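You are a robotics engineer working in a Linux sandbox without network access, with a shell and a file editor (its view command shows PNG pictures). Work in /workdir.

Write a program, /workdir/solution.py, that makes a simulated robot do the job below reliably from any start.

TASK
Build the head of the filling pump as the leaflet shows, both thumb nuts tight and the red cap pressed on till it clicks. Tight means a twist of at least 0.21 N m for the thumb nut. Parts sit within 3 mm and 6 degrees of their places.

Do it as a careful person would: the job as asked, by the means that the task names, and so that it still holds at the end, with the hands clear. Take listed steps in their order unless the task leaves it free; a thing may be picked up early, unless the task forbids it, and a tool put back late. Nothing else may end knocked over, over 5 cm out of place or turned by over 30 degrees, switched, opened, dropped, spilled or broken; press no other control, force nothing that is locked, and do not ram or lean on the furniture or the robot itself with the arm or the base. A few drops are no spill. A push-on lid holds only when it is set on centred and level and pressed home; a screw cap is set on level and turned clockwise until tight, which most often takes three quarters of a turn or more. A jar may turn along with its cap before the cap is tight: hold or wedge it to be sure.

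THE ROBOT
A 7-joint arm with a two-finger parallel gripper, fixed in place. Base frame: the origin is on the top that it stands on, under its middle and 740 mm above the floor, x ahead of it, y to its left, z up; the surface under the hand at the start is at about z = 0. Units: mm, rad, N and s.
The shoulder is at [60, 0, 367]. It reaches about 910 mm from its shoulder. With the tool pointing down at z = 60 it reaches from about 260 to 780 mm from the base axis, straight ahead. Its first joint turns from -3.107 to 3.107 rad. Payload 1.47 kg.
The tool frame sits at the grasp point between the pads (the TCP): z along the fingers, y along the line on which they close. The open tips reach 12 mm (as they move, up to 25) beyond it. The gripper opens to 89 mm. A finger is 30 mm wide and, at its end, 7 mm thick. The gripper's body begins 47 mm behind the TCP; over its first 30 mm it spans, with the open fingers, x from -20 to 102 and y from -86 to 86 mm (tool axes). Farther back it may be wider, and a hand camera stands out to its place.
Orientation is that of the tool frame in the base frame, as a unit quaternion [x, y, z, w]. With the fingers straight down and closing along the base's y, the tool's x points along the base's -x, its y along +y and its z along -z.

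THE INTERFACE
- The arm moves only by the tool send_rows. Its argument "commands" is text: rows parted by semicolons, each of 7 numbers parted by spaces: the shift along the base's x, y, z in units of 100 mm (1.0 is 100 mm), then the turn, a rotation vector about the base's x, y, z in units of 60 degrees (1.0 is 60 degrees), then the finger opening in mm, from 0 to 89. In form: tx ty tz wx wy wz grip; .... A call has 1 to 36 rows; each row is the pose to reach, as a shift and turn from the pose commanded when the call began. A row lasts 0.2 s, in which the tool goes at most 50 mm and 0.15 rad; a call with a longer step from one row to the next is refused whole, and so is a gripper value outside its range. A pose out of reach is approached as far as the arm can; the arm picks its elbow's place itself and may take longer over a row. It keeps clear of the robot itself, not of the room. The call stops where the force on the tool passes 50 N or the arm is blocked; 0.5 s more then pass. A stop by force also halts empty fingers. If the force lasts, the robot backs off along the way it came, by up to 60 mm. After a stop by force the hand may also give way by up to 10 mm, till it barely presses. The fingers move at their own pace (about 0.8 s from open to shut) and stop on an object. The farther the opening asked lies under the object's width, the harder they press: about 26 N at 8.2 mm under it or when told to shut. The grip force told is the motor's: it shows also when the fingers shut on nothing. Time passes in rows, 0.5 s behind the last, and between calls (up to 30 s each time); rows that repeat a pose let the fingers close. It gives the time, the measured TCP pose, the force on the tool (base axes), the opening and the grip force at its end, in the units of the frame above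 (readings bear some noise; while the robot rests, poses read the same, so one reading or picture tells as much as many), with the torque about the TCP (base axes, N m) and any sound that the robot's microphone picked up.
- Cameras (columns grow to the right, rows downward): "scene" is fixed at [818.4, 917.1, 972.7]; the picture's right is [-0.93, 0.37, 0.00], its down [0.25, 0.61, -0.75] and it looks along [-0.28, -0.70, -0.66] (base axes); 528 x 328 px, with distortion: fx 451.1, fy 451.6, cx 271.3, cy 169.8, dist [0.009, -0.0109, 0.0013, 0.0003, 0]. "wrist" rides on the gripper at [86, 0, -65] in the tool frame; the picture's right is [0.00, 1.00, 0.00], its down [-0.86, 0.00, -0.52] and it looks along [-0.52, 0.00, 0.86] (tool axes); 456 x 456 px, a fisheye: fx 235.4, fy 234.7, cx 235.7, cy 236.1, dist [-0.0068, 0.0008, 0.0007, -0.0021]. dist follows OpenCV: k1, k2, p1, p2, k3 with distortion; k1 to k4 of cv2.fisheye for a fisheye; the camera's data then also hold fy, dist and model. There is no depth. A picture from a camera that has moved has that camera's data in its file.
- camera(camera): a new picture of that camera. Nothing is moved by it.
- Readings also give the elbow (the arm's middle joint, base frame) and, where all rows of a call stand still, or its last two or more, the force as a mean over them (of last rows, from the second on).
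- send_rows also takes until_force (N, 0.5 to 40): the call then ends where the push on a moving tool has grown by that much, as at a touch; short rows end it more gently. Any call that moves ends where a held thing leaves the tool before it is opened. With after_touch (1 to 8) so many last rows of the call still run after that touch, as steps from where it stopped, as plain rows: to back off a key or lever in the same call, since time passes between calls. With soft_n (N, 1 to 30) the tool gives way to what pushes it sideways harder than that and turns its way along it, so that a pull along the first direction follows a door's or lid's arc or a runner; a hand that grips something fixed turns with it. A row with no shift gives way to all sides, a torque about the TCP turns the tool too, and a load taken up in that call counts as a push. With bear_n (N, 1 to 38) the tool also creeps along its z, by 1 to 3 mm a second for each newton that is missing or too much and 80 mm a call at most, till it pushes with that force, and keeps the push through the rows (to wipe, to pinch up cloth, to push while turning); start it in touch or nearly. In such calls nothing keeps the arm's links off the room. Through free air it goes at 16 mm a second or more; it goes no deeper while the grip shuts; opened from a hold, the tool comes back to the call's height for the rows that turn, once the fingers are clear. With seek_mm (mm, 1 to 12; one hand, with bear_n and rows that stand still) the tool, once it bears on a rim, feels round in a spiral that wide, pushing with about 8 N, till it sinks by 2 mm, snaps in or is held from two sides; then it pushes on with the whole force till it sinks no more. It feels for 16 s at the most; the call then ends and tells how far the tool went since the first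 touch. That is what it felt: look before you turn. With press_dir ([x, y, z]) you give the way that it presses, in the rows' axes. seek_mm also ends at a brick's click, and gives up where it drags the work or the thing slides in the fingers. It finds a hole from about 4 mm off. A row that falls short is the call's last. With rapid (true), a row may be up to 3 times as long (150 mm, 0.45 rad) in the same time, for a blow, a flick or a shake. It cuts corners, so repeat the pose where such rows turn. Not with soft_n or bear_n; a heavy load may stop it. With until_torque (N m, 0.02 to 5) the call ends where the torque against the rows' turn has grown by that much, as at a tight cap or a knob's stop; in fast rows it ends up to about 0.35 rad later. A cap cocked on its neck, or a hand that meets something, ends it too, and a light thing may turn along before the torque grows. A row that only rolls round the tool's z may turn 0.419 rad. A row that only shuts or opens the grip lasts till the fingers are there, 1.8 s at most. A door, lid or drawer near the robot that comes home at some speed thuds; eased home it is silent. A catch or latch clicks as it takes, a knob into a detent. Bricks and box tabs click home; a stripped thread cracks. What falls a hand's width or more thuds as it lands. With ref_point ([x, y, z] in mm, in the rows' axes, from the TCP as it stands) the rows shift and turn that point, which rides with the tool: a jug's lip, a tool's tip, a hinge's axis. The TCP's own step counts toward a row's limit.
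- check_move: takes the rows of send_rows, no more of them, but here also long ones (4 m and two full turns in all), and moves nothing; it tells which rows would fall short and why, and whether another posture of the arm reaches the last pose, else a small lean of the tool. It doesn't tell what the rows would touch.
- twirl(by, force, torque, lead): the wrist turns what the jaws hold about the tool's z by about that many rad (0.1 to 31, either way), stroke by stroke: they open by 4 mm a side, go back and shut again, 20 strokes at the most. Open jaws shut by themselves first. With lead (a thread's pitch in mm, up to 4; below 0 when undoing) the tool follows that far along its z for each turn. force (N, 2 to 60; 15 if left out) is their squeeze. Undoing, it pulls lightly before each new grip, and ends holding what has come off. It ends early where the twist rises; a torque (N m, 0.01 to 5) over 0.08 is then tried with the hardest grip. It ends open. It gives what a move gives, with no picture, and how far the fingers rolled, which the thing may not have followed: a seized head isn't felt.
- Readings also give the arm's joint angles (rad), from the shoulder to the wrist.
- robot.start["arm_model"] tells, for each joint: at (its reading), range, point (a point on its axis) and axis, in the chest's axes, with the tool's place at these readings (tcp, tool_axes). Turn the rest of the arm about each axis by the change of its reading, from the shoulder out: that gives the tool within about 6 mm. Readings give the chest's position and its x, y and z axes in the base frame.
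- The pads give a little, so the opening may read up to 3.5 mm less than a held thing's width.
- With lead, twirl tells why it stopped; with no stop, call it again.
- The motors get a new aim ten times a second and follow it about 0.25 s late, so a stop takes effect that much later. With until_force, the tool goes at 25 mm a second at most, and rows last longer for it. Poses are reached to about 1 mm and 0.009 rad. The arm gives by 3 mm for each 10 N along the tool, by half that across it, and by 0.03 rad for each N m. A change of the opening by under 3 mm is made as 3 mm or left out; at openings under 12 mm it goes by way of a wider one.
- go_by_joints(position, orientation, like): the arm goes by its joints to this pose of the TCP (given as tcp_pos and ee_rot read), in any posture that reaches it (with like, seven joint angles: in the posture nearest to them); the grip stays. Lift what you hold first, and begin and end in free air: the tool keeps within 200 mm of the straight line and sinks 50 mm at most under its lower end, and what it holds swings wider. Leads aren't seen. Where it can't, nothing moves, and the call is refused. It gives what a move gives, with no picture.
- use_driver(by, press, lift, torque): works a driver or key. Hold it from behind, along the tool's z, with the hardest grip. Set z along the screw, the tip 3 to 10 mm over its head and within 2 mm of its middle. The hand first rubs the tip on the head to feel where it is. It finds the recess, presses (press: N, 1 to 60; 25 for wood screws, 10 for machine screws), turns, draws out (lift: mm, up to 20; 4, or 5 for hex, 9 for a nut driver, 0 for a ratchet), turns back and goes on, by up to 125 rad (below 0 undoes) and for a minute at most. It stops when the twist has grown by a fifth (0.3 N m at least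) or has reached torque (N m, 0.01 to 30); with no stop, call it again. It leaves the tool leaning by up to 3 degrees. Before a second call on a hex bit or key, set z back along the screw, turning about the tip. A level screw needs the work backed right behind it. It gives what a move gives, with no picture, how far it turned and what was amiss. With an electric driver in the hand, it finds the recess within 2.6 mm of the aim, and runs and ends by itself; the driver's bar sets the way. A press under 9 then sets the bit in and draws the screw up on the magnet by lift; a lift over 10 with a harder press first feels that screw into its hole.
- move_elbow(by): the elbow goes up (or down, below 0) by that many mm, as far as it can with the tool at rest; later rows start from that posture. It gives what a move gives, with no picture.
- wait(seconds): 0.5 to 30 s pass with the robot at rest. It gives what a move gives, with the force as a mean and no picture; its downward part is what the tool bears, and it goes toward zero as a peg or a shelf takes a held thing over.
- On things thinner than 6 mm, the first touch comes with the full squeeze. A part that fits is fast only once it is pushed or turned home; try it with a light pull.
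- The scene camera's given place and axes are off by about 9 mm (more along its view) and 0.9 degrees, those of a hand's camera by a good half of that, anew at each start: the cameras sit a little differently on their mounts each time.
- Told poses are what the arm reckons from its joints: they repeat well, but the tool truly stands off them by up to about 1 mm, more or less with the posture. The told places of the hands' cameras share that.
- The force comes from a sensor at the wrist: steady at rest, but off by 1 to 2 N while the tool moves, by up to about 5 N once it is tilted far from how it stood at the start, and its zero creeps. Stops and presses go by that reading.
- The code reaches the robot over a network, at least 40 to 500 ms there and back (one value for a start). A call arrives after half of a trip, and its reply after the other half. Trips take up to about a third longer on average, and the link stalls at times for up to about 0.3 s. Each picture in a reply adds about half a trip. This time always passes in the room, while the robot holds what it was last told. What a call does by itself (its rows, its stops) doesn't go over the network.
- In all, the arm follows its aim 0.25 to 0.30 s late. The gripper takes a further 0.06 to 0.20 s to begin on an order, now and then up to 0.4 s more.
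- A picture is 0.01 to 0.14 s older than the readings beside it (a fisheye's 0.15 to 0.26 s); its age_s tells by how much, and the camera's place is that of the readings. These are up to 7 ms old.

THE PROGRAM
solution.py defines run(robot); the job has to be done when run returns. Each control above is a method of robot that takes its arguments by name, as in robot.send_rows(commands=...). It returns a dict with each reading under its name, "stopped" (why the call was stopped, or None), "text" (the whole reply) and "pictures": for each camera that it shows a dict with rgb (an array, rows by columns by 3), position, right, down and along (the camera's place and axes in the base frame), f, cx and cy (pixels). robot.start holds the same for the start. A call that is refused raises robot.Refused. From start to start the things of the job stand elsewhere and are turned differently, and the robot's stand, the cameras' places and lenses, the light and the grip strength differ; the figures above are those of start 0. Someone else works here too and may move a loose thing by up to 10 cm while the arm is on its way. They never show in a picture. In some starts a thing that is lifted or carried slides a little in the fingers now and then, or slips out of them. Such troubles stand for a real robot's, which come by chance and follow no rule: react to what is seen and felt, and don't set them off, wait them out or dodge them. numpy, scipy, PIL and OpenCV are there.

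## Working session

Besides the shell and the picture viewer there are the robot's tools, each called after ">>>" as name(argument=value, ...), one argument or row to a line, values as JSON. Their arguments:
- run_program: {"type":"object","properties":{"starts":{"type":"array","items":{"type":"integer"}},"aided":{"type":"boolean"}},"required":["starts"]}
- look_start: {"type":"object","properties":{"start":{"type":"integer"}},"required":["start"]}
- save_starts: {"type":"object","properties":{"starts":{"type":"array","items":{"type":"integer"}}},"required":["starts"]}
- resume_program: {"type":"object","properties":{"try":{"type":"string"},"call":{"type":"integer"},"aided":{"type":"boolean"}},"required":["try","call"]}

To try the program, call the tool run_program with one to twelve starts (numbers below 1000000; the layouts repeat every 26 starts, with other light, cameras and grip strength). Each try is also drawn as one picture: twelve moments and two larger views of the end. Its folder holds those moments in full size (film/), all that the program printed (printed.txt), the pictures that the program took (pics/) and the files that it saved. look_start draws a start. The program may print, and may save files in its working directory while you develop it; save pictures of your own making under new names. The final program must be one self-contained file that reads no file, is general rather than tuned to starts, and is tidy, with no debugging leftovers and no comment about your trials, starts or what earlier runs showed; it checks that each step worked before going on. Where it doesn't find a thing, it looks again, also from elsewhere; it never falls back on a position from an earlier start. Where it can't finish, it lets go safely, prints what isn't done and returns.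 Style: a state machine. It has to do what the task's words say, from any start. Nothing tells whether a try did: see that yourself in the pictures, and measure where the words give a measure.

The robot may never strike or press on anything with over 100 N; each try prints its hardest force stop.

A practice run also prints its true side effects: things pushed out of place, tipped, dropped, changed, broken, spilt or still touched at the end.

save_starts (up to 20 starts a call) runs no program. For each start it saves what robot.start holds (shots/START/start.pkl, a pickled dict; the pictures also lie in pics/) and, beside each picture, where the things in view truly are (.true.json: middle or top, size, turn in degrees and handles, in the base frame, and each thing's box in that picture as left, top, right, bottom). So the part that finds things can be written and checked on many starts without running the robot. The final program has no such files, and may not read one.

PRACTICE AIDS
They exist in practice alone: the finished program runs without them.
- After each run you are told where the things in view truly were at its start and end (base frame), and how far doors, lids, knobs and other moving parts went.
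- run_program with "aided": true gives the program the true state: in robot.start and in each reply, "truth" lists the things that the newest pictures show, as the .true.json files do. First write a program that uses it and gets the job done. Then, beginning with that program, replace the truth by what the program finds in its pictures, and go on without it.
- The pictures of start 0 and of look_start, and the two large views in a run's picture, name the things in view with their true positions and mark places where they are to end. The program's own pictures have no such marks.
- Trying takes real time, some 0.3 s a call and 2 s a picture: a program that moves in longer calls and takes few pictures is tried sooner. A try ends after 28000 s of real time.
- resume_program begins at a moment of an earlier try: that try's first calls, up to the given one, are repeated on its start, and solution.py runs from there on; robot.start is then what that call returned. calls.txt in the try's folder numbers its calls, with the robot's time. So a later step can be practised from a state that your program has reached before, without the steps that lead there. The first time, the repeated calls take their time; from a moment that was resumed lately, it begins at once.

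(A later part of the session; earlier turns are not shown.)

```bash
cd /workdir; wc -l src/*.py; cat src/60_assembly.py
```

```text
    10 src/00_head.py
   241 src/10_geometry.py
    72 src/15_shapes.py
   147 src/17_parts.py
   220 src/20_view.py
   246 src/25_finding.py
    70 src/30_kinematics.py
    78 src/40_arm.py
   256 src/50_planner.py
   184 src/55_table.py
   449 src/60_assembly.py
  1973 total
# ---------------------------------------------------------------- the job

LONGEST_SLIDE = 16.0
NUT_TORQUE = 0.3
NUT_PITCH = 1.25
CLICK_FORCE = 30.0
PATIENCE = 20
LONGEST_SEARCH = 24

# Where to try a part that does not go in: shifts along the pads and across them, and a twist.
NUDGES = [(0, 0, 0), (-1.4, 0, 0), (1.4, 0, 0), (0, 1.2, 0), (0, -1.2, 0), (-2.8, 0, 0), (2.8, 0, 0),
          (-0.7, 0, 0.03), (0.7, 0, -0.03), (-4.2, 0, 0), (4.2, 0, 0)]
TURNING_GRIP = Grip(hand_frame((0, 0, 5 + fingertip(NUT_WIDTH)), 0), NUT_WIDTH + 6, 0)
PUSHING_GRIP = Grip(hand_frame((0, 0, CAP_KIND.height + fingertip(0)), 0), 0, 0)


class Assembly:
    """The state machine: each state does one thing, checks it, and returns the next state."""

    def __init__(self, robot):
        self.arm, self.table = Arm(robot), Table()
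        self.views = [self.arm.first_view]
        self.part = self.plan = self.hold = self.goal = self.spot = None
        self.way_back, self.avoid, self.urgent = [], [], []
        self.setbacks = self.searches = 0
        self.felt_home = self.secured = False

    def run(self):
        state = self.survey
        while state:
            try:
                state = state()
            except Exception as trouble:
                state = None if state in (self.give_up, self.finish) else self.setback(trouble, self.recover)
        left = [step.kind.name for step in STEPS[len(self.table.fitted):]]
        print("Not done, still to be fitted: " + ", ".join(left) if left else "The pump head is built.")

    # What the states are made of

    @property
    def step(self):
        return STEPS[len(self.table.fitted)]

    @property
    def seat(self):
        return self.table.housing.pose @ self.step.seat

    def setback(self, reason, state):
        print("Setback:", reason)
        self.setbacks += 1
        return state if self.setbacks <= PATIENCE else self.give_up

    def planner(self, *without):
        return Planner(self.arm, self.table.bodies(*without), self.avoid)

    def holding(self):
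        return self.hold is not None and self.arm.gap > self.plan.grip.width - 4.5

    def travel(self, joints):
        """Goes to a posture through free air. False if the held part is lost on the way."""
        if joints is None:
            raise Stuck("out of reach")
        load = self.hold and Body(self.part.shape, self.hold)
        for stop in self.planner().route(joints, self.arm.gap, load):
            arrived = self.arm.swing(stop)
            if load and not self.holding():
                return False
            if not arrived:
                raise Stuck("the arm stopped on its way " + self.arm.stopped)
        return True

    def reach(self, stance):
        """Travels to where a stance's way begins; one that cannot be reached stays shunned."""
        self.avoid.append(stance.tool)
        kept = self.travel(stance.open_way.joints)
        self.avoid.pop()
        return kept

    def look_from(self, joints):
        self.travel(joints)
        return self.arm.look()

    def descend(self, tool, way):
        """Goes in to a tool frame along its way, gently. False if something is in it."""
        self.way_back = []
        for last, frame in itertools.pairwise([*way.frames[::-1], Pose()]):
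            self.way_back.insert(0, tool @ last)
            if not self.arm.move(tool @ frame, 5.0, until_force=6) and self.arm.tool.apart(tool)[0] > 2:
                return False
        return True

    def back_out(self):
        """Leaves by the way that is kept for it, gently round its corners."""
        while self.way_back:
            self.arm.move(self.way_back.pop(0), 10.0, **({"until_force": 10} if self.way_back else {}))

    def let_go(self, height):
        """Opens, and lifts the fingertips to this height or at least clear of the part."""
        self.hold = None
        self.arm.fingers(self.plan.grip.width + RELEASE_ROOM)
        self.way_back = [self.arm.tool.shifted(max(50, height - self.arm.tool((0, 0, 25))[2]) * UP)]
        self.back_out()

    def hemmed_in(self, part):
        """Whether a part lies so near the pump that it could not be taken once the parts before it are fitted."""
        if part.kind in (BLOCK_KIND, PIN_KIND, self.step.kind) or part.clearance(self.table.housing, 90.0) >= 90:
            return False
        step, bodies = self.table.when_needed(part)
        return not Planner(self.arm, bodies).plan(part, *self.table.seats(step), rivals=0)

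    def errands(self, parts):
        """What to move, where to and from how high, best first: a part to its seat, else to where it can be taken
        anew, else what lies next to it out of the way. Parts that would get hemmed in go before all of these."""
        table = self.table
        while self.urgent:
            part = self.urgent.pop()
            if part in table.loose:
                yield part, table.spare_places(part, part.kind.rests[0]), LIFT
        for part in parts:
            if part.ready:
                yield part, *table.seats(self.step)
        for rest, part in itertools.product(self.step.kind.rests, parts):
            yield part, table.spare_places(part, rest), LIFT
        for part in sorted(table.loose, key=lambda other: other.clearance(parts[0], 90.0)):
            if part.kind not in (BLOCK_KIND, self.step.kind) and part.clearance(parts[0], 90.0) < 90:
                yield part, table.spare_places(part, part.kind.rests[0]), LIFT

    def bring(self, places, rise, state):
        """Takes the held part over the best of these places. The state to go on with; None if none will do."""
        put = self.planner().put(Grip(self.hold.inverse(), self.plan.grip.width, 0), places, rise)
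        if put:
            self.goal = put.tool @ self.hold
            return state if self.reach(put) else self.lose
        return None

    def check_hold(self):
        if self.part.kind is not PIN_KIND:
            self.hold = fit_in_hand(self.part.kind, self.hold, self.arm.look(), self.table.bodies())

    def aim(self, height, along=0.0, across=0.0, twist=0.0):
        """The tool's frame that has the held part this high over its goal, and nudged so."""
        closing = unit((self.goal @ self.hold.inverse()).R[:, 1] * [1, 1, 0])
        place = slid(self.goal, (0, 0, twist)).shifted(height * UP + along * np.cross(closing, UP) + across * closing)
        return place @ self.hold.inverse()

    def height(self):
        return (self.arm.tool @ self.hold).p[2] - self.goal.p[2]

    def sink(self):
        """Pushes the held part down for as long as it gives, slowly where it is to meet something."""
        rim, rest = self.step.rim, self.step.rest
        for depth, pace, force in ((max(rim - 4, rest + 2), 1.2, 6), (rest + 3, 2.5, 6), (rest - 4, 1.0, 4)):
            before = np.inf
            while self.holding() and depth + 0.8 < self.height() < before - 0.25:
                before = self.height()
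                self.arm.shift((depth - before) * UP, pace, until_force=force, soft_n=2)
                if self.arm.stopped and self.height() < rest + 1.2:
                    return
            if self.height() > depth + 1.5:
                return

    def captive(self):
        """Whether the held part, eased off what it stands on, is held from two sides."""
        self.arm.shift(2.5 * UP, 1.5)
        middle, held = self.arm.tool, True
        for side in SIDES:
            self.arm.move(middle.shifted(3 * side * middle.R[:, 1]), 0.6, until_force=4)
            held &= bool(self.arm.stopped)
            self.arm.move(middle, 1.5)
        self.arm.shift(-6 * UP, 1.0, until_force=6, soft_n=2)
        return held

    def is_home(self):
        """Whether the held part has come to rest in its seat, even if it has slid in the fingers meanwhile."""
        if self.height() > self.step.rest + 2:
            if self.part.kind is PIN_KIND:
                return self.height() < LONGEST_SLIDE and self.captive()
            self.check_hold()
        return self.height() < self.step.rest + 2

    def height_in_seat(self, expected):
        """How high the step's part is seen over its seat, by as many looks as that takes. None if it is not."""
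        kind, others, views = self.step.kind, self.table.bodies(), [self.arm.look()]
        starts = [self.seat.shifted(height * UP) for height in (expected, *np.arange(0, self.step.rim + 4, 3.0))]
        while True:
            (score, pose), *fits = [fit_closely(kind, start, views, others) for start in starts]
            best, best_pose = max(fits, key=lambda fit: fit[0])
            if score > kind.least_support * (0.5 if len(views) == 3 else 1) and score > best - 0.08:
                return pose.p[2] - self.seat.p[2]
            if len(views) == 3:
                return best_pose.p[2] - self.seat.p[2] if best > kind.least_support else None
            spot = starts[0](kind.shape.middle)
            views.append(self.look_from(self.planner().vantage(spot, 200, [view.pose.p for view in views])))

    def arm_at(self, tool):
        return best_posture(tool, self.arm.limits)[0]

    def stand_over(self, grip, height):
        """Brings the empty hand, by this grip, to the step's part at this height over its seat."""
        places = [self.seat.shifted(height * UP) @ spin for spin in self.step.kind.spins]
        stance = self.planner().put(grip, places, 50)
        if not stance:
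            raise Stuck(f"no way to the {self.step.kind.name} in its seat")
        self.arm.fingers(grip.width and grip.width + 6)
        self.reach(stance)
        if not self.descend(stance.tool, stance.open_way):
            self.avoid.append(stance.tool)
            raise Stuck(f"the hand did not get to the {self.step.kind.name} in its seat")
        self.arm.trim(stance.tool)

    # The states

    def survey(self):
        side = -1 if bearing(self.arm.tool.p) > 0 else 1
        for angles, tilt in (([-80, -40, 0, 40, 80], -0.3), ([60, 20, -20, -60], -0.1)):
            self.views += [self.look_from(self.arm_at(ring_frame(side * a, tilt=tilt))) for a in np.radians(angles)]
            self.table.housing = find_housing(self.views, (300, 0), 560, 4.0)
            if self.table.housing:
                return self.measure
        print("The pump is nowhere to be seen.")
        return self.give_up

    def measure(self):
        table, housing = self.table, self.table.housing
        table.fixed = [*ROBOT, housing]
        near = [self.look_from(self.arm_at(hand_frame(housing.pose.p + z * UP, bearing(housing.pose.p) + heading)))
                for heading, z in zip(spread(0, 2 * np.pi, 4), (225, 255, 225, 255))]
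        clarity, pose, mount = calibrate(housing.pose.p, near, self.views)
        if clarity < 0.45:
            return self.setback("the pump is not clearly seen", self.survey)
        housing.pose, self.arm.mount[:] = pose, mount
        self.views += near
        table.fixed += filter(None, [Body(BACKDROP, pose), find_leaflet(self.views, housing)])
        self.urgent += filter(self.hemmed_in, table.take_stock(table.sight_upright(self.views), self.views))
        return self.choose

    def choose(self):
        table = self.table
        if len(table.fitted) == len(STEPS):
            return self.finish
        self.spot = table.next_spot()
        if self.spot is not None and self.searches < LONGEST_SEARCH:
            return self.inspect
        parts = table.of_kind(self.step.kind)
        if not parts:
            state, self.searches = self.choose if table.bar == FOUND else self.give_up, 0
            table.relent()
            return self.setback(f"the {self.step.kind.name} is nowhere to be seen", state)
        parts.sort(key=lambda part: (part.middle[2] < DECK, -room_round(part, table.bodies(part, table.holder(part)), 60.0)))
        for part, places, rise in self.errands(parts):
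            self.plan = places and self.planner(part).plan(part, places, rise)
            if self.plan:
                self.part, part.pose = part, self.plan.pick.tool @ self.plan.grip.tool.inverse()
                return self.approach
        self.part = parts[0]
        self.plan = not self.avoid and lowest(self.part) < 3 and self.planner(self.part).drag(self.part)
        if not self.avoid and not self.plan:
            table.doubt(self.part)
        self.avoid.clear()
        return self.setback(f"no way to take the {self.step.kind.name}", self.drag if self.plan else self.choose)

    def inspect(self):
        views, self.searches = [], self.searches + 1
        self.arm.fingers(89)
        for distance in (270, 220, 180, 170):
            with contextlib.suppress(Stuck):
                views.append(self.look_from(self.planner().vantage(self.spot, distance, [view.pose.p for view in views])))
        if views:
            self.table.review(views, self.spot)
            sightings, spots = self.table.sight_around(views, self.spot), [self.spot, *self.table.inspected]
            self.urgent += filter(self.hemmed_in, self.table.take_stock(sightings, views, spots))
        return self.choose

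    def drag(self):
        part, pick = self.part, self.plan.pick
        self.arm.fingers(pick.opening)
        self.reach(pick)
        if self.descend(pick.tool, pick.open_way) and not self.arm.shift(-7 * UP, 1.0, until_force=4):
            self.arm.shift(-2 * UP, 1.0)
            start, end = self.arm.tool, self.arm.tool @ pick.loaded_way.frames[0]
            self.arm.move(end, 4.0, until_force=20)
            self.way_back = [self.arm.tool.shifted(LIFT * UP)]
            self.table.suspect(part.kind, part.middle + self.arm.tool.p - start.p)
        self.back_out()
        self.table.doubt(part)
        return self.choose

    def approach(self):
        part, pick, planned = self.part, self.plan.pick, self.part.pose
        self.arm.fingers(pick.opening)
        self.reach(pick)
        steady = self.table.review([self.arm.look()], part.middle)
        distance, angle = part.pose.apart(planned)
        if not steady or distance > 3 or angle > 0.06:
            return self.setback("things are not where they were", self.choose)
        if self.descend(part.pose @ self.plan.grip.tool, pick.open_way):
            return self.grasp
        touched = bool(self.arm.stopped)
        self.back_out()
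        self.avoid.append(pick.tool)
        if touched:
            self.table.doubt(part)
        return self.setback(f"the hand did not get to the {part.kind.name}", self.choose)

    def grasp(self):
        part, grip = self.part, self.plan.grip
        if not self.table.follow(part, [self.arm.look()], part.middle, strictness=0.6):
            self.back_out()
            return self.setback(f"the {part.kind.name} has gone", self.choose)
        self.arm.trim(part.pose @ grip.tool)
        self.arm.fingers(grip.width - 10)
        if not -4 < self.arm.gap - grip.width < 2.5:
            self.arm.fingers(self.plan.pick.opening)
            self.back_out()
            self.table.doubt(part)
            return self.setback(f"the fingers missed the {part.kind.name}", self.choose)
        self.table.take(part)
        self.hold = self.arm.tool.inverse() @ part.pose
        self.secured = False
        self.way_back = [self.arm.tool @ frame for frame in self.plan.pick.loaded_way.frames]
        self.back_out()
        return self.carry

    def carry(self):
        if not self.holding():
            return self.lose
        self.check_hold()
        due = self.part.kind is self.step.kind and self.part.ready
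        return due and self.bring(*self.table.seats(self.step), self.insert) or self.park

    def insert(self):
        step, self.way_back = self.step, [self.arm.tool]
        self.arm.move(self.aim(step.rim + 14), 5.0, until_force=6)
        if not self.holding():
            return self.lose
        self.check_hold()
        above = step.rim + 3
        for nudge in NUDGES:
            if self.arm.move(self.aim(above, *nudge), 2.0, until_force=6):
                self.arm.trim(self.aim(above, *nudge))
            self.sink()
            self.felt_home = self.holding() and self.is_home()
            if not self.holding():
                return self.lose
            if self.felt_home:
                return self.press if step.kind is CAP_KIND else self.release
            above = max(step.rim, self.height()) + 3
            self.arm.shift((above - self.height()) * UP, 3.0)
        self.avoid.append(self.aim(0))
        self.back_out()
        return self.setback(f"the {step.kind.name} does not go in", self.park)

    def press(self):
        self.arm.shift((-self.height() - 12) * UP, 1.2, until_force=CLICK_FORCE)
        self.secured = bool(self.arm.heard)
        return self.release

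    def release(self):
        self.let_go(ARRIVAL)
        return self.verify

    def verify(self):
        step = self.step
        height = self.height_in_seat(0 if self.secured else step.rest)
        if self.secured and (height is None or height > step.rest + 3):
            height = 0
        if height is None or height > step.rest + 3:
            self.felt_home = False
            self.table.suspect(step.kind, self.seat(step.kind.shape.middle) + (height or 0) * UP)
            return self.setback(f"the {step.kind.name} is not in its seat", self.choose)
        self.part.pose = self.seat.shifted(height * UP)
        if step.rest and (height > 3 or not self.secured):
            return self.tighten if step.kind is NUT_KIND else self.push_home
        self.part.pose = self.seat
        self.table.fitted.append(self.part)
        self.felt_home, self.setbacks, self.searches, self.table.bar = False, 0, 0, FOUND
        self.avoid.clear()
        return self.choose

    def tighten(self):
        self.stand_over(TURNING_GRIP, self.part.pose.p[2] - self.seat.p[2])
        lowest_z = self.seat(TURNING_GRIP.tool.p)[2] - 2
        again, self.secured = self.secured, False
        for _ in range(6):
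            if self.arm.tool.p[2] < lowest_z + 0.5:
                self.arm.shift(2 * UP, 2.0)
            left = float(np.clip(2 * np.pi * (self.arm.tool.p[2] - lowest_z) / NUT_PITCH, 3, 31))
            self.secured = "torque asked" in self.arm.twirl(by=left, lead=NUT_PITCH, torque=NUT_TORQUE)
            if self.secured:
                break
        self.way_back = [self.arm.tool.shifted(50 * UP)]
        self.back_out()
        return self.verify if self.secured and not again else self.setback("the nut is not yet tight and down", self.verify)

    def push_home(self):
        self.stand_over(PUSHING_GRIP, self.step.rest + 3)
        self.arm.shift((-self.step.rest - 18) * UP, 1.2, until_force=CLICK_FORCE + 5)
        self.secured = bool(self.arm.heard or self.arm.stopped)
        self.back_out()
        return self.setback("the cap took a second push", self.verify)

    def park(self):
        for rest in self.part.kind.rests:
            state = self.bring(self.table.spare_places(self.part, rest), LIFT, self.set_down)
            if state:
                return state
        raise Stuck(f"nowhere to put the {self.part.kind.name}")

    def set_down(self):
        self.way_back = [self.arm.tool]
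        self.arm.move(self.aim(LONGEST_SLIDE), 5.0, until_force=6)
        self.arm.move(self.aim(-SHORT_DROP - 3), 1.0, until_force=4)
        if not self.holding():
            return self.lose
        self.let_go(LIFT)
        self.table.suspect(self.part.kind, self.goal(self.part.shape.middle))
        return self.setback(f"the {self.part.kind.name} had to be set aside", self.choose)

    def lose(self):
        spot = (self.arm.tool @ self.hold)(self.part.shape.middle)
        self.let_go(ARRIVAL)
        self.felt_home = False
        self.table.suspect(self.part.kind, spot)
        return self.setback(f"the {self.part.kind.name} slipped out", self.choose)

    def recover(self):
        self.back_out()
        if not self.table.occupied:
            return self.survey
        if self.hold:
            return self.carry
        return self.verify if self.felt_home else self.choose

    def give_up(self):
        self.back_out()
        if self.holding():
            with contextlib.suppress(Stuck):
                self.park()
            self.arm.shift((-4 - lowest(Body(self.part.shape, self.arm.tool @ self.hold))) * UP, 2.5, until_force=4)
            self.let_go(LIFT)
        return self.finish

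    def finish(self):
        self.arm.shift(60 * UP, 10.0, until_force=10)
        return None


def run(robot):
    Assembly(robot).run()
```

```bash
cd /workdir; cat src/55_table.py src/50_planner.py
```

```text
# ---------------------------------------------------------------- the state of the table

FOUND = 0.33
HINTED = 0.2
NEAR = 45.0
ARRIVAL = 180.0
SHORT_DROP = 5.0
SEARCH_SPOTS = [SHOULDER * [1, 1, 0] + polar(radius, angle) for radius, widest, count in ((330, 2.6, 6), (600, 1.9, 8))
                for angle in spread(-widest, widest, count)]


def pins_in(block):
    return [Part(PIN_KIND, block.pose @ Pose((x, 0, PIN_FOOT))) for x in PIN_HOLES]


class Table:
    """What is known to stand where."""

    def __init__(self):
        self.housing = None
        self.fixed, self.loose, self.fitted = list(ROBOT), [], []
        self.occupied, self.pins_in_block = [], len(PIN_HOLES)
        self.hints, self.inspected, self.mistaken = [], [], []
        self.bar = FOUND

    def bodies(self, *but):
        return [body for body in self.fixed + self.loose + self.fitted if body not in but]

    def of_kind(self, kind):
        return [part for part in self.loose if part.kind is kind]

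    def missing(self, kind):
        needed = 1 if kind is BLOCK_KIND else sum(step.kind is kind for step in STEPS[len(self.fitted):])
        if kind is PIN_KIND and not self.of_kind(BLOCK_KIND):
            needed -= self.pins_in_block
        return needed - len(self.of_kind(kind))

    def wanted(self):
        return [kind for kind in KINDS if self.missing(kind) > 0]

    def holder(self, part):
        """The block that a pin stands in; any other part goes by itself."""
        blocks = self.of_kind(BLOCK_KIND) if part.kind is PIN_KIND else []
        return next((block for block in blocks if block.distance(part.pose([0 * UP, 44 * UP])).min() < -2), part)

    def group(self, part):
        """The part, and the pins that stand in it."""
        return [other for other in self.loose if self.holder(other) is part]

    def add(self, part, views):
        self.pins_in_block += self.holder(part) is not part
        self.loose.append(part)
        self.occupied.append(part.middle)
        if part.kind is BLOCK_KIND:
            self.loose += sorted(pins_in(part), key=lambda pin: -support(pin, views, [part])[0])[:self.pins_in_block]

    def take(self, part):
        self.pins_in_block -= self.holder(part) is not part
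        self.loose.remove(part)

    def forget(self, part):
        part = self.holder(part)
        self.loose = [other for other in self.loose if self.holder(other) is not part]
        self.suspect(part.kind, part.middle, 150)

    def doubt(self, part):
        """Forgets a part that could not be taken as it was seen, and trusts that sighting less if it comes again."""
        self.mistaken.append(part)
        self.forget(part)

    def relent(self):
        """Begins the search anew, content with fainter sightings."""
        self.bar, self.inspected, self.mistaken = HINTED, [], []

    def suspect(self, kind, spot, reach=np.inf):
        """Notes that a part of this kind has been lost over this spot: places within reach are worth a look anew."""
        plumb = np.linspace(spot, spot * [1, 1, 0], 60)
        room = np.min([plumb[:, 2], *(body.distance(plumb) for body in self.bodies())], axis=0)
        self.hints.append((1.0, kind, plumb[np.argmax(room < 12)]))
        self.inspected = [other for other in self.inspected if np.linalg.norm(other - spot) > reach]

    def next_spot(self):
        """Where to look for missing parts: where there was a hint of one, then all round. None if nowhere."""
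        self.hints = sorted((hint for hint in self.hints if hint[1] in self.wanted()), key=lambda hint: -hint[0])
        last = self.inspected[0] if self.inspected else self.housing.pose.p
        all_round = sorted(SEARCH_SPOTS, key=lambda spot: np.linalg.norm(spot - last)) if self.wanted() else []
        for spot in [spot for _, _, spot in self.hints] + all_round:
            spot = spot + DECK * (self.housing.distance(spot + 5 * UP) < 0) * UP
            if all(np.linalg.norm(spot - other) > NEAR for other in self.inspected):
                self.inspected.append(spot)
                return spot
        return None

    def sight_upright(self, views):
        """The missing parts that views of the whole table may show, as (certainty, part) pairs."""
        chart, rest = Chart(views, (250, 0), 800, 2.0, self.bodies()), Pose(R=self.housing.pose.R)
        return [(belief(part, views, chart.bodies), part)
                for kind in self.wanted() for part in search_upright(kind, rest, chart, self.missing(kind) + 4)]

    def sight_around(self, views, spot):
        """The missing parts that near views of a spot may show, lying any way, as (certainty, part) pairs."""
        bodies, found = self.bodies(), []
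        for view in views:
            view.discount(bodies)
        chart, rest = Chart(views, spot, 200, 1.5, bodies), Pose(R=self.housing.pose.R)
        for kind in self.wanted():
            seated = [Part(kind, self.housing.pose @ step.seat.shifted(step.rest * UP))
                      for step in STEPS[len(self.fitted):] if step.kind is kind is STEPS[len(self.fitted)].kind]
            seated += [pin for block in self.of_kind(BLOCK_KIND) for pin in pins_in(block) if kind is PIN_KIND]
            seated = [part for part in seated if np.linalg.norm(part.middle - spot) < NEAR]
            spots = [spot, *suspects(kind, views, spot, bodies, 4), *(part.middle + 4 * UP for part in seated)]
            parts = seated + search_upright(kind, rest, chart, 2) + search_fallen(kind, views, spots, bodies)
            found += [(1.5 * certainty, part) for certainty, part in weigh(parts, views, bodies)]
            found += [(0.41 * support(part, views, bodies)[0] / kind.least_support, part) for part in seated]
        return found

    def take_stock(self, sightings, views, spots=()):
        """Adds the parts that are clearly sighted, near one of the spots if given, and returns them; others become hints."""
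        known, hinted = list(self.loose), []
        sightings = [(certainty - 0.2 * sum(part.resembles(other, 8, 0.2) for other in self.mistaken), part)
                     for certainty, part in sightings]
        for certainty, part in sorted(sightings, key=lambda pair: -pair[0]):
            others = self.bodies(self.holder(part)) + hinted
            twins = any(np.linalg.norm(part.middle - other.middle) < 8 for other in self.loose + hinted)
            wanted = certainty > HINTED and self.missing(part.kind) > 0 and not twins
            in_reach = np.linalg.norm(part.middle - SHOULDER) < REACH
            if wanted and in_reach and min(room_round(part, others, 1.0), lowest(part)) > -2.5:
                nearest = min((np.linalg.norm(part.middle - spot) for spot in spots), default=0)
                if certainty > self.bar and nearest < NEAR + 5:
                    self.add(part, views)
                else:
                    hinted.append(part)
                    self.hints.append((certainty, part.kind, part.middle))
        return [part for part in self.loose if part not in known]

    def follow(self, part, views, spot, strictness=1.0):
        """False if near views of a spot show that a loose part has gone. One close to the spot is fitted anew."""
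        part = self.holder(part)
        others = self.bodies(part)
        views = [view for view in views if view.shows(part, others)]
        if not views:
            return True
        play = (4, 4, 0.1 if part.kind.folds else 1e-4)
        there = Part(part.kind, fit_on_level(part.shape, part.pose, views, others, play, (6, 4, 3, 2, 1.5, 1.5)))
        before, after = (support(body, views, others)[0] for body in (part, there))
        if max(before, after) < strictness * part.kind.least_support:
            self.forget(part)
            return False
        if after > before - 0.03 and part.distance(spot) < 80:
            change = there.pose @ part.pose.inverse()
            for moved in self.group(part):
                moved.pose = change @ moved.pose
        return True

    def review(self, views, spot):
        """Follows all loose parts in these views. True if none has left its place."""
        return all([self.follow(part, views, spot) for part in [part for part in self.loose if self.holder(part) is part]])

    def spare_places(self, part, rest):
        """Frames in which the part rests so on open table, among where things have stood and in easy reach."""
        corners = np.array([0 * UP, *self.occupied, *self.housing.pose(CASE_CORNERS)], np.float32)
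        hull, others, radius = cv2.convexHull(corners[:, :2].copy()), self.bodies(part), part.shape.radius
        spots = np.concatenate([SHOULDER * [1, 1, 0] + polar(r, np.arange(-1.7, 1.7, 0.06)) for r in range(300, 601, 25)])
        spots = spots[[cv2.pointPolygonTest(hull, spot[:2].tolist(), True) > radius / 3 for spot in spots]]
        room = np.min([body.distance(spots + z * UP) for body in others for z in (10, 80)], axis=0)
        merit = np.minimum(room - radius, 110) - 0.06 * np.linalg.norm(spots - part.middle, axis=1)
        chosen = [part.middle]
        for spot in spots[np.argsort(-merit)]:
            if len(chosen) < 4 and all(np.linalg.norm(spot - other) > 60 for other in chosen):
                chosen.append(spot)
        frames = [Pose.flat(*spot[:2], SHORT_DROP, yaw) @ rest @ alike for spot in chosen[1:]
                  for yaw in spread(0, 2 * np.pi, 12) for alike in part.kind.alike[::1 if part.kind.folds else 12]]
        return [frame for frame in frames if room_round(Body(part.shape, frame), others, 13.0) > 12]

    def seats(self, step):
        """The frames that a step's part may have in its seat, and how high over them it arrives."""
        return [self.housing.pose @ step.seat @ alike for alike in step.kind.alike], ARRIVAL - step.seat.p[2]

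    def when_needed(self, part):
        """The step for which the part is last needed, and the other bodies that will be there by then."""
        index = max(i for i, step in enumerate(STEPS) if step.kind is part.kind)
        built = [Part(step.kind, self.housing.pose @ step.seat) for step in STEPS[:index]]
        return STEPS[index], self.fixed + built + [other for other in self.loose
                                                   if other.kind not in [step.kind for step in STEPS[:index + 1]]]
# ---------------------------------------------------------------- planning

LIFT = 95.0
TRAVEL_ROOM = 40.0
STEEPEST = 1.45
NARROW_ROOM = 6.0
NARROW_COST = 2.0
HIGHEST_COST = 12.0
TIP_GRIP = Grip(Pose(-fingertip(0) * UP), 0, 0)

# A way leads from a frame of the tool out to free air: its frames, in the tool's, and the posture at its end.
Way = collections.namedtuple("Way", "cost frames joints")
# A frame of the tool at a part, with a way for the open hand and one for the hand with the part in it.
Stance = collections.namedtuple("Stance", "cost tool opening open_way loaded_way")
Plan = collections.namedtuple("Plan", "cost grip pick")


def tilt_cost(tilt):
    return np.where(tilt < STEEPEST, 1.2 * tilt ** 2, np.inf)


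def bearing(point):
    return np.arctan2(point[1] - SHOULDER[1], point[0] - SHOULDER[0])


def ring_frame(angle, radius=390.0, tilt=-0.3):
    """High over the table, with the camera on the outer side."""
    return hand_frame(SHOULDER * [1, 1, 0] + polar(radius, angle, 345), angle + np.pi, tilt)


def room_round(body, others, enough):
    """The free distance round a body, counted up to `enough`."""
    for other in others:
        enough = body.clearance(other, enough)
        if enough < -3:
            break
    return enough


def ways_out(tool, rise):
    """The corners of ways from a tool frame to free air: up, leaning away from the arm, back, or aside first."""
    top, outward = rise * UP, bearing(tool.p)
    yield [tool.shifted(top)]
    for back in (-40 * tool.R[:, 2], -90 * tool.R[:, 2]):
        yield [tool.shifted(back), tool.shifted(back * [1, 1, 0] + top)]
    for lean in (0.15, 0.3):
        leaning = Pose(tool.p, turn(polar(lean, outward + QUARTER)) @ tool.R)
        yield [tool.shifted(0.15 * top), leaning.shifted(0.65 * top), leaning.shifted(top)]
    for length, angle in itertools.product((15, 40, 90), outward + np.radians([0, 45, -45, 90, -90, 135, -135, 180])):
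        yield [tool.shifted(shift) for shift in (4 * UP, polar(length, angle, 4), polar(length, angle, rise))]


def lowest(body):
    return (body.shape.wire @ body.pose.R[2]).min() + body.pose.p[2]


def touches(part):
    """Frames for the shut fingertips, upright or aslant, just over the top of a part."""
    steps = np.arange(-80, 81, 1.5)
    level = part.pose(part.shape.wire)[:, 2].max() - 3
    spots = np.stack(np.meshgrid(part.middle[0] + steps, part.middle[1] + steps, level), -1).reshape(-1, 3)
    outside = part.distance(spots)
    spots = spots[outside < outside.min() + 0.3]
    return [hand_frame(spot + 6 * UP, heading, tilt) @ Pose((-PAD_HALF * np.sign(tilt), 0, 0))
            for spot in spots[spread(0, len(spots), 7).astype(int)]
            for heading in spread(0, 2 * np.pi, 24) for tilt in (0.0, -0.25, 0.25, -0.5, 0.5)]


class Planner:
    """Finds postures and ways that keep hand, arm and load clear of these bodies, and off the shunned frames."""

    def __init__(self, arm, bodies, shunned=()):
        self.arm, self.bodies, self.shunned, self.strains = arm, bodies, shunned, {}

    def arm_room(self, joints):
        elbow, wrist, _ = chain(joints)
        points = np.linspace(elbow, wrist, 10)
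        return min(points[:, 2].min(), *(body.shape.nearest(body.pose.local(points), 90)
                                         for body in self.bodies if body.shape is not COLUMN)) - 50

    def effort(self, tool):
        """What it costs the arm to hold the tool so."""
        key, tilt = (*np.round(tool.p / 12), *np.round(tool.R[:, ::2].ravel() * 30)), np.pi - tool.lean
        if key not in self.strains:
            self.strains[key] = best_posture(tool, self.arm.limits)[1] if tilt < STEEPEST else np.inf
        return tilt_cost(tilt) + 0.5 * self.strains[key]

    def strain_along(self, frames):
        """How much the arm's strain grows while the tool goes through the frames, and its last posture."""
        joints, first = best_posture(frames[0], self.arm.limits)
        worst = first
        for frame in frames:
            last, (joints, effort) = joints, best_posture(frame, self.arm.limits, joints)
            if joints is None or np.abs(joints - last)[3:].max() > 0.5 or self.arm_room(joints) < 0:
                return np.inf, None
            worst = max(worst, effort)
        return worst - first, joints

    def way_out(self, tool, loads, ways, bound):
        """The easiest of the ways on which each load (shape, hold, bodies, room) keeps that room to those bodies."""
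        best = None
        for count, way in enumerate(ways):
            cost = 0.1 * (len(way) - 1)
            if best and count > 4:
                break
            if cost < bound and room_round(Body(loads[0][0], way[-1]), self.bodies, 9.0) > 8:
                frames = [frame for a, b in itertools.pairwise([tool, *way]) for frame in strides(a, b, 14, 0.1)]
                if all(room_round(Body(shape, frame @ hold), others, 2.0) > room
                       for frame in frames for shape, hold, others, room in loads):
                    effort, joints = self.strain_along([tool, *frames[::-2][::-1]])
                    if cost + 0.5 * effort < bound:
                        best = Way(cost + 0.5 * effort, [tool.inverse() @ frame for frame in way], joints)
                        bound = best.cost - 0.1
        return best

    def tightness(self, tool, grip, hand):
        """What it costs to work at a tool frame: for the arm, for want of room and for want of a view."""
        headroom = lowest(Body(hand_at(round(grip.width)), tool))
        room = room_round(Body(hand, tool), self.bodies, 12.0) if headroom > 1.2 else 0
        if room < 1.5 or any(far < 25 and angle < 0.45 for far, angle in map(tool.apart, self.shunned)):
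            return np.inf
        pinched = tool([(0, 0, fingertip(grip.width) + beyond) for beyond in (-8, 2)])
        hidden = np.any([body.hides(pinched, tool(self.arm.camera.p)) for body in self.bodies], axis=0)
        return self.effort(tool) + 0.4 * max(0, 4 - headroom) + 2 / room - 2 / 12 + 0.6 * hidden.mean()

    def options(self, grip, places, opening, bound):
        """The tool's best frames, with their costs, for the grip on a part in one of these frames."""
        hand = hand_at(round(opening))
        tools = [tool for place in places if tilt_cost(np.pi - (tool := place @ grip.tool).lean) < bound]
        tips = np.array([tool(fingertip_corners(round(opening))) for tool in tools]).reshape(-1, 8, 3)
        room = np.min([tips[..., 2], *(body.distance(tips) for body in self.bodies if body.shape is HOUSING)], axis=0)
        costs = [(self.tightness(tool, grip, hand), tool) for tool, free in zip(tools, room.min(1))
                 if free > 1.2 and self.effort(tool) < bound]
        return sorted((pair for pair in costs if pair[0] < bound), key=lambda pair: pair[0])[:5]

    def stance(self, grip, options, opening, part, rise, bound):
        """The first of these options that has ways in and out; with `part` given, to pick that up."""
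        hand = hand_at(round(opening))
        for cost, tool in options:
            ways = list(itertools.islice(ways_out(tool, rise), None if part else 1))
            way = loaded = self.way_out(tool, [(hand, Pose(), self.bodies + [part] * bool(part), 1.2)], ways, bound - cost)
            if way and part:
                others = [body for body in self.bodies if part.clearance(body, 0.0) > -4]
                loads = [(hand_at(round(grip.width)), Pose(), self.bodies, 1.2),
                         (part.shape, tool.inverse() @ part.pose, others, room_round(part, others, 2.0) - 0.5)]
                loaded = self.way_out(tool, loads, ways, bound - cost - way.cost)
            if loaded:
                return Stance(cost + way.cost + loaded.cost, tool, opening, way, loaded)
        return None

    def put(self, grip, places, rise, bound=np.inf):
        opening = grip.width + RELEASE_ROOM
        return self.stance(grip, self.options(grip, places, opening, bound), opening, None, rise, bound)

    def plan(self, part, places, rise, rivals=25):
        """The best grip by which to pick the part up and bring it to one of the places, of the first and some rivals."""
        kind, best, attempts = part.kind, None, 30
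        starts = [part.pose @ alike for alike in kind.alike]
        pointing = np.array([grip.tool.R[:, 2] for grip in kind.grips])
        floors = np.array([grip.cost for grip in kind.grips])
        for frames in (starts, places):
            downward = (-pointing @ np.array([frame.R[2] for frame in frames]).T).max(1)
            floors += tilt_cost(np.arccos(np.clip(downward, -1, 1)))
        floors = (floors[:, None] + [0, NARROW_COST]).ravel()
        for index in np.argsort(floors, kind="stable"):
            grip, bound = kind.grips[index // 2], best.cost - 0.1 if best else HIGHEST_COST
            if floors[index] >= bound or best and rivals <= 0 or attempts <= 0:
                break
            opening, cost = grip.width + (PICK_ROOM, NARROW_ROOM)[index % 2], grip.cost + NARROW_COST * (index % 2)
            options = self.options(grip, starts, opening, bound - cost)
            put = options and self.put(grip, places, rise, bound - cost - options[0][0])
            pick = put and self.stance(grip, options, opening, part, LIFT, bound - cost - put.cost)
            rivals, attempts = rivals - bool(best), attempts - bool(put)
            if pick:
                best = Plan(cost + pick.cost + put.cost, grip, pick)
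        return best

    def drag(self, part):
        """A plan to lay the shut fingertips on a part that no grip fits, and to draw it over the table into the open."""
        options = self.options(TIP_GRIP, touches(part), 0, HIGHEST_COST)
        hand, room = (hand_at(0), Pose(), self.bodies, 1.2), room_round(part, self.bodies, 2.0) - 0.5
        shifts = np.concatenate([polar(length, spread(0, 2 * np.pi, 16)) for length in (40, 80)])
        gains = np.array([room_round(Body(part.shape, part.pose.shifted(shift)), self.bodies, 150.0) for shift in shifts])
        for shift, (cost, tool) in itertools.product(shifts[np.argsort(-gains)[:12]], options):
            loads = [hand, (part.shape, tool.inverse() @ part.pose, self.bodies, room)]
            drawn = self.way_out(tool, loads, [[tool.shifted(shift), tool.shifted(shift + LIFT * UP)]], HIGHEST_COST)
            way = drawn and self.way_out(tool, [hand], ways_out(tool, LIFT), HIGHEST_COST)
            if way:
                return Plan(cost, TIP_GRIP, Stance(cost, tool, 0, way, drawn))
        return None

    def route(self, goal, gap, load):
        """Postures to pass through, joint by joint, from the arm's present one to the goal."""
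        start, limits = self.arm.joints, self.arm.limits

        def room(joints):
            tool = chain(joints)[2]
            pieces = [Body(hand_at(round(gap)), tool)] + ([Body(load.shape, tool @ load.pose)] if load else [])
            return min(self.arm_room(joints) + TRAVEL_ROOM / 2,
                       *(min(room_round(piece, self.bodies, TRAVEL_ROOM), lowest(piece)) for piece in pieces))

        ends = [(chain(joints)[2].p, room(joints)) for joints in (start, goal)]

        def passable(a, b, enough):
            for joints in np.linspace(a, b, int(np.abs(b - a).max() / 0.04) + 4)[1:-1]:
                place = chain(joints)[2].p
                needed = min(free - 2 + 0.15 * np.linalg.norm(place - end) for end, free in ends)
                if room(joints) < min(needed, enough):
                    return False
            return True

        def raised(joints, height):
            tool = chain(joints)[2]
            return best_posture(tool.shifted(max(0, height - tool.p[2]) * UP), limits, joints)[0]

        def on_ring(joints, height):
            tool = chain(joints)[2]
            return best_posture(Pose(ring_frame(bearing(tool.p)).p * [1, 1, 0] + height * UP, tool.R), limits, joints)[0]

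        def overhead(joints):
            return np.array([np.clip(bearing(chain(joints)[1]), *limits[0]), -0.3, 0.0, 1.9, *joints[4:]])

        routes = [[start, goal]]
        for height in (170, 230, 290, 360):
            firsts, lasts = ([detour(joints, height) for detour in (raised, on_ring)] for joints in (start, goal))
            routes += [[start, stop, goal] for stop in firsts + lasts]
            routes += [[start, first, last, goal] for first in firsts for last in lasts]
        routes += [[start, raised(start, height), overhead(start), overhead(goal), raised(goal, height), goal]
                   for height in (0, 170, 230, 290)]
        routes = [route for route in routes if all(stop is not None for stop in route)]
        for enough, route in itertools.product((TRAVEL_ROOM - 1, TRAVEL_ROOM / 2 - 1), routes):
            if all(passable(a, b, enough) for a, b in itertools.pairwise(route)):
                return [joints for a, b in itertools.pairwise(route) if np.abs(b - a).max() > 0.005
                        for joints in np.linspace(a, b, int(np.abs(b - a)[:6].max() / 1.1) + 2)[1:]]
        raise Stuck("no clear way")

    def vantage(self, spot, distance, used):
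        """Joint angles from which the camera looks down on the spot, aslant from elsewhere if eyes were used before."""
        around = spot + np.concatenate([polar(radius, spread(0, 2 * np.pi, 8)) for radius in (15, 50, 100)])
        choices = []
        for heading, tilt in itertools.product(spread(0, 2 * np.pi, 12), (-0.3, 0.0, 0.35, 0.7)):
            frame = hand_frame((0, 0, 0), heading, tilt)
            camera = frame @ self.arm.camera
            ray = camera.R @ unit([0, -0.25, 1])
            eye = spot - distance * ray
            tool = frame.shifted(eye - camera.p)
            joints, effort = best_posture(tool, self.arm.limits)
            if joints is not None:
                hidden = np.any([body.hides(around, eye) for body in self.bodies], axis=0).mean()
                again = sum(np.exp(-np.linalg.norm(eye - other) / 120) for other in used)
                slant = abs(np.arccos(-ray[2]) - (0.65 if used else 0.3))
                choices.append((0.5 * effort + 1.5 * slant + 3 * hidden + 3 * again, tool, joints))
        for _, tool, joints in sorted(choices, key=lambda choice: choice[0]):
            if room_round(Body(hand_at(89), tool), self.bodies, 30.0) > 25 and self.arm_room(joints) > 10:
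                return joints
        return None
```

```bash
cd /workdir; sed -n '1,400p' runs/031_start180/trace.txt | awk '$1>=36 && $1<=102' | cut -c1-220; echo ......; awk '$1>=238' runs/031_start180/trace.txt | cut -c1-220 | head -90
```

```text
 38  111   pic 13
 39  117 == grasp 0 tcp [357 226 56]
 40  117   pic 14
 40  117    follow roller pin True [360 231 26] [0.6 -0.6 -0.0] s 0.29
 44  124 == carry 0 tcp [357 225 150]
 45  126    DROP roller pin carry [366 234 200]
 46  128    send_rows  [362.7 229.0 251.7] F [-0.3 -0.5 -0.1] T [0.070 -0.040 -0.010] gap 13.5 0.0  thud  
 49  132 == lose 0 tcp [363 229 255]
 51  135 Setback: the roller pin slipped out
 51  135 == choose 0 tcp [363 229 305]
 51  135 == inspect 0 tcp [363 229 305]
 54  139   pic 15
 56  143   pic 16
 58  147   pic 17
 60  150   pic 18
 60  150    spot [366 234 27] sight r pin 0.48 [366 235 38] l0 off (1, 0) | r pin 0.25 [360 231 26] l0 off (14, 0) | r pin 0.17 [368 244 38] l0 off (9, 0)
 60  150    truth ('r pin', (365.0, 235.0, 38.0), 0)
 60  150    add roller pin [366 235 38] zaxis [-0.0 -0.0 1.0] b 0.32
 60  150 == choose 0 tcp [399 224 125]
 60  150 == approach 0 tcp [399 224 125]
 60  150    roller pin [324.2 159.4 26.0] cost 0.95 tilt 0 tips [0.0 -6.0 22.5] w 10 ways 1 1 q [0.56 -0.17 -0.01 2.84 -0.01 0.47 -0.04]
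 63  162   pic 19
 64  167 == grasp 0 tcp [319 156 51]
 65  167   pic 20
 65  167    follow roller pin True [325 159 26] [0.3 -0.8 -0.0] s 0.34
 69  174 == carry 0 tcp [319 155 146]
 72  180 == insert 0 tcp [324 -52 227]
 77  191    send_rows until=6 soft_=2 [323.9 -52.0 131.2] F [-0.6 -0.3 0.7] T [0.050 0.010 -0.010] gap 9.9 28.2 stopped in row 6:    
 78  192    send_rows until=6 soft_=2 [323.7 -51.9 130.9] F [-0.5 0.3 -0.4] T [-0.030 -0.010 -0.010] gap 9.9 28.2 stopped in row 2:    
 79  193    send_rows until=6 soft_=2 [323.8 -51.7 129.5] F [-0.4 0.2 -0.2] T [-0.010 0.010 -0.010] gap 9.9 27.7    
 80  194    send_rows until=6 soft_=2 [323.9 -51.9 125.0] F [-0.2 0.0 0.0] T [0.000 -0.030 -0.010] gap 9.9 28.1    
 81  196    send_rows until=4 soft_=2 [323.6 -51.7 122.6] F [-0.6 0.0 0.6] T [0.010 0.010 0.000] gap 9.9 28.0 stopped in row 5:    
 81  196 == release 0 tcp [324 -52 123]
 81  196    ended off goal (housing axes) roller pin [0.10 -0.35 0.40] ang 0.1 toolx [-0.3 1.0 0.0]
 83  200 == verify 0 tcp [324 -52 204]
 84  200   pic 21
 84  200    seat 1 views h 0.0 ('true', '[-0.0 -0.0 0.0]', 0)
 84  200 == choose 1 tcp [324 -52 204]
 84  200 == approach 1 tcp [324 -52 204]
 84  200    roller pin [342.2 194.4 26.0] cost 0.73 tilt 0 tips [0.0 0.0 27.0] w 10 ways 1 1 q [0.55 -0.06 0.05 2.70 0.01 0.49 0.01]
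 88  208   pic 22
 88  208    follow roller pin False [366 235 38] [0.0 0.0 0.0] s 0.03
 88  208 Setback: things are not where they were
 88  208 == choose 1 tcp [343 194 151]
 88  208 == inspect 1 tcp [343 194 151]
 91  213   pic 23
 93  217   pic 24
 96  223   pic 25
 98  226   pic 26
 98  226    spot [366 235 28] sight r pin 0.42 [365 234 38] l0 off (1, 0) | r pin 0.10 [360 231 26] l0 off (14, 0) | r pin -0.02 [458 274 22] l0 off (102, 0)
 98  226    truth ('r pin', (365.0, 235.0, 38.0), 0)
 98  226    add roller pin [365 234 38] zaxis [-0.0 -0.0 1.0] b 0.28
 98  226 == choose 1 tcp [400 225 126]
 98  226 == approach 1 tcp [400 225 126]
 98  226    roller pin [342.1 195.2 26.0] cost 0.73 tilt 0 tips [0.0 0.0 27.0] w 10 ways 1 1 q [0.56 -0.06 0.05 2.70 0.01 0.49 0.01]
101  238   pic 27
101  238    follow roller pin False [365 234 38] [0.0 0.0 0.0] s 0.04
101  238 Setback: things are not where they were
101  238 == choose 1 tcp [341 196 151]
101  238 == inspect 1 tcp [341 196 151]
......
239  558   pic 80
241  561   pic 81
241  561    spot [366 235 28] sight r pin 0.38 [365 235 38] l0 off (0, 0) | r pin 0.13 [359 231 26] l9 off (14, 9) | r pin -0.02 [458 275 22] l0 off (103, 0)
241  561    truth ('r pin', (365.0, 235.0, 38.0), 0)
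241  561    add roller pin [365 235 38] zaxis [-0.0 0.0 1.0] b 0.25
241  561    cpu 13
241  561 == choose 1 tcp [399 225 126]
241  561 == approach 1 tcp [399 225 126]
241  561    roller pin [342.2 195.7 25.7] cost 0.76 tilt 9 tips [0.0 0.0 27.0] w 10 ways 1 1 q [0.52 -0.17 0.09 2.70 0.01 0.48 0.01]
244  578   pic 82
244  578    follow roller pin False [365 235 38] [0.0 0.0 0.0] s 0.07
244  578 Setback: things are not where they were
244  578 == choose 1 tcp [365 210 194]
244  578 == approach 1 tcp [365 210 194]
244  578    roller pin [341.8 195.9 25.0] cost 0.83 tilt 16 tips [0.0 0.0 27.0] w 10 ways 1 1 q [0.64 -0.28 -0.03 2.69 -0.00 0.45 0.28]
247  582   pic 83
247  582 Setback: things are not where they were
247  582 == choose 1 tcp [383 230 245]
247  582 == approach 1 tcp [383 230 245]
247  582    roller pin [343.9 198.4 23.0] cost 1.16 tilt 28 tips [0.0 0.0 27.0] w 10 ways 1 1 q [0.61 0.50 0.02 2.65 -0.01 0.38 0.03]
249  587    go_by_joints  [291.3 170.2 43.6] F [-1.0 0.2 5.5] T [-0.030 -0.020 0.000] gap 22.1 0.0 the force on the tool passed its limit at 50 N (the readings   
249  587    posture off [0.61 0.50 0.02 2.65 -0.01 0.38 0.03] [0.62 0.33 0.01 2.65 -0.01 0.41 0.08]
249  587 Setback: the arm stopped on its way the force on the tool passed its limit at 50 N (the readings are from after the stop); the commanded pose is now the measured one
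249  587 == recover 1 tcp [291 170 44]
249  587 == choose 1 tcp [291 170 44]
249  587 == approach 1 tcp [291 170 44]
249  587    roller pin [343.9 198.4 23.0] cost 1.16 tilt 28 tips [0.0 0.0 27.0] w 10 ways 1 1 q [0.63 0.50 0.01 2.65 -0.00 0.38 -0.50]
251  591    go_by_joints  [271.0 157.0 27.7] F [0.2 -1.2 6.0] T [-0.030 -0.060 -0.050] gap 22.8 0.0 the force on the tool passed its limit at 59 N (the readings   
251  591    posture off [0.63 0.50 0.01 2.65 -0.00 0.38 -0.50] [0.64 0.38 0.00 2.68 -0.03 0.39 -0.29]
251  591 Setback: the arm stopped on its way the force on the tool passed its limit at 59 N (the readings are from after the stop); the commanded pose is now the measured one
251  591 == recover 1 tcp [271 157 28]
251  591 == choose 1 tcp [271 157 28]
251  591 == approach 1 tcp [271 157 28]
251  591    roller pin [343.9 198.4 23.0] cost 1.16 tilt 28 tips [0.0 0.0 27.0] w 10 ways 1 1 q [0.66 0.50 -0.03 2.65 0.01 0.38 0.54]
253  594    go_by_joints  [263.9 158.0 28.6] F [-1.6 -1.4 6.8] T [0.120 0.080 0.020] gap 20.5 0.4 the force on the tool passed its limit at 62 N (the readings   
253  594    posture off [0.66 0.50 -0.03 2.65 0.01 0.38 0.54] [0.61 0.38 0.03 2.67 0.01 0.42 0.07]
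253  594 Setback: the arm stopped on its way the force on the tool passed its limit at 62 N (the readings are from after the stop); the commanded pose is now the measured one
253  594 == recover 1 tcp [264 158 29]
253  594 == choose 1 tcp [264 158 29]
253  594 == approach 1 tcp [264 158 29]
253  594    roller pin [343.9 198.4 23.0] cost 1.18 tilt 28 tips [0.0 0.0 27.0] w 10 ways 1 1 q [0.58 0.50 0.06 2.65 -0.02 0.38 -1.01]
255  598    go_by_joints  [266.9 149.1 29.0] F [0.0 -1.3 7.0] T [0.000 -0.060 -0.020] gap 20.8 0.1 the force on the tool passed its limit at 75 N (the readings   
255  598    posture off [0.58 0.50 0.06 2.65 -0.02 0.38 -1.01] [0.63 0.37 0.00 2.68 -0.01 0.41 -0.39]
255  598 Setback: the arm stopped on its way the force on the tool passed its limit at 75 N (the readings are from after the stop); the commanded pose is now the measured one
255  598 == recover 1 tcp [267 149 29]
255  598 == choose 1 tcp [267 149 29]
255  598 == approach 1 tcp [267 149 29]
255  598    roller pin [343.9 198.4 23.0] cost 1.18 tilt 28 tips [0.0 0.0 27.0] w 10 ways 1 1 q [0.65 0.50 -0.01 2.65 0.00 0.38 1.06]
257  602    go_by_joints  [259.4 150.8 25.5] F [-2.6 -1.5 17.7] T [-0.160 -0.170 -0.070] gap 25.1 4.9 the force on the tool passed its limit at 65 N (the readings   
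257  602    posture off [0.65 0.50 -0.01 2.65 0.00 0.38 1.06] [0.64 0.39 0.00 2.67 -0.01 0.44 0.48]
257  602 Setback: the arm stopped on its way the force on the tool passed its limit at 65 N (the readings are from after the stop); the commanded pose is now the measured one
257  602 == recover 1 tcp [259 151 26]
257  602 == choose 1 tcp [259 151 26]
257  602 == approach 1 tcp [259 151 26]
257  602    roller pin [343.9 198.4 23.0] cost 1.20 tilt 28 tips [0.0 0.0 27.0] w 10 ways 1 1 q [0.59 0.50 0.04 2.65 -0.01 0.38 -1.54]
259  607    go_by_joints  [260.1 143.7 28.2] F [-0.5 -0.3 4.2] T [-0.020 -0.030 -0.010] gap 22.1 0.1 the force on the tool passed its limit at 57 N (the readings   
259  607    posture off [0.59 0.50 0.04 2.65 -0.01 0.38 -1.54] [0.62 0.37 0.01 2.68 -0.03 0.45 -0.42]
259  607 Setback: the arm stopped on its way the force on the tool passed its limit at 57 N (the readings are from after the stop); the commanded pose is now the measured one
259  607 == recover 1 tcp [260 144 28]
259  607 == choose 1 tcp [260 144 28]
259  607 == approach 1 tcp [260 144 28]
259  607    roller pin [343.9 198.4 23.0] cost 1.20 tilt 28 tips [0.0 0.0 27.0] w 10 ways 1 1 q [0.70 0.50 -0.06 2.65 0.02 0.38 1.57]
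261  611    go_by_joints  [253.1 145.1 29.7] F [-0.7 -0.2 5.6] T [0.140 -0.010 -0.040] gap 22.1 0.0 the force on the tool passed its limit at 60 N (the readings   
261  611    posture off [0.70 0.50 -0.06 2.65 0.02 0.38 1.57] [0.61 0.37 0.02 2.69 0.01 0.46 0.23]
261  611 Setback: the arm stopped on its way the force on the tool passed its limit at 60 N (the readings are from after the stop); the commanded pose is now the measured one
261  611 == give_up 1 tcp [253 145 30]
261  611 == finish 1 tcp [253 145 30]
262  614 Not done, still to be fitted: roller pin, roller pin, roller, roller, roller, rotor star, curved track, tube guide, cover, thumb nut, thumb nut, red cap
```

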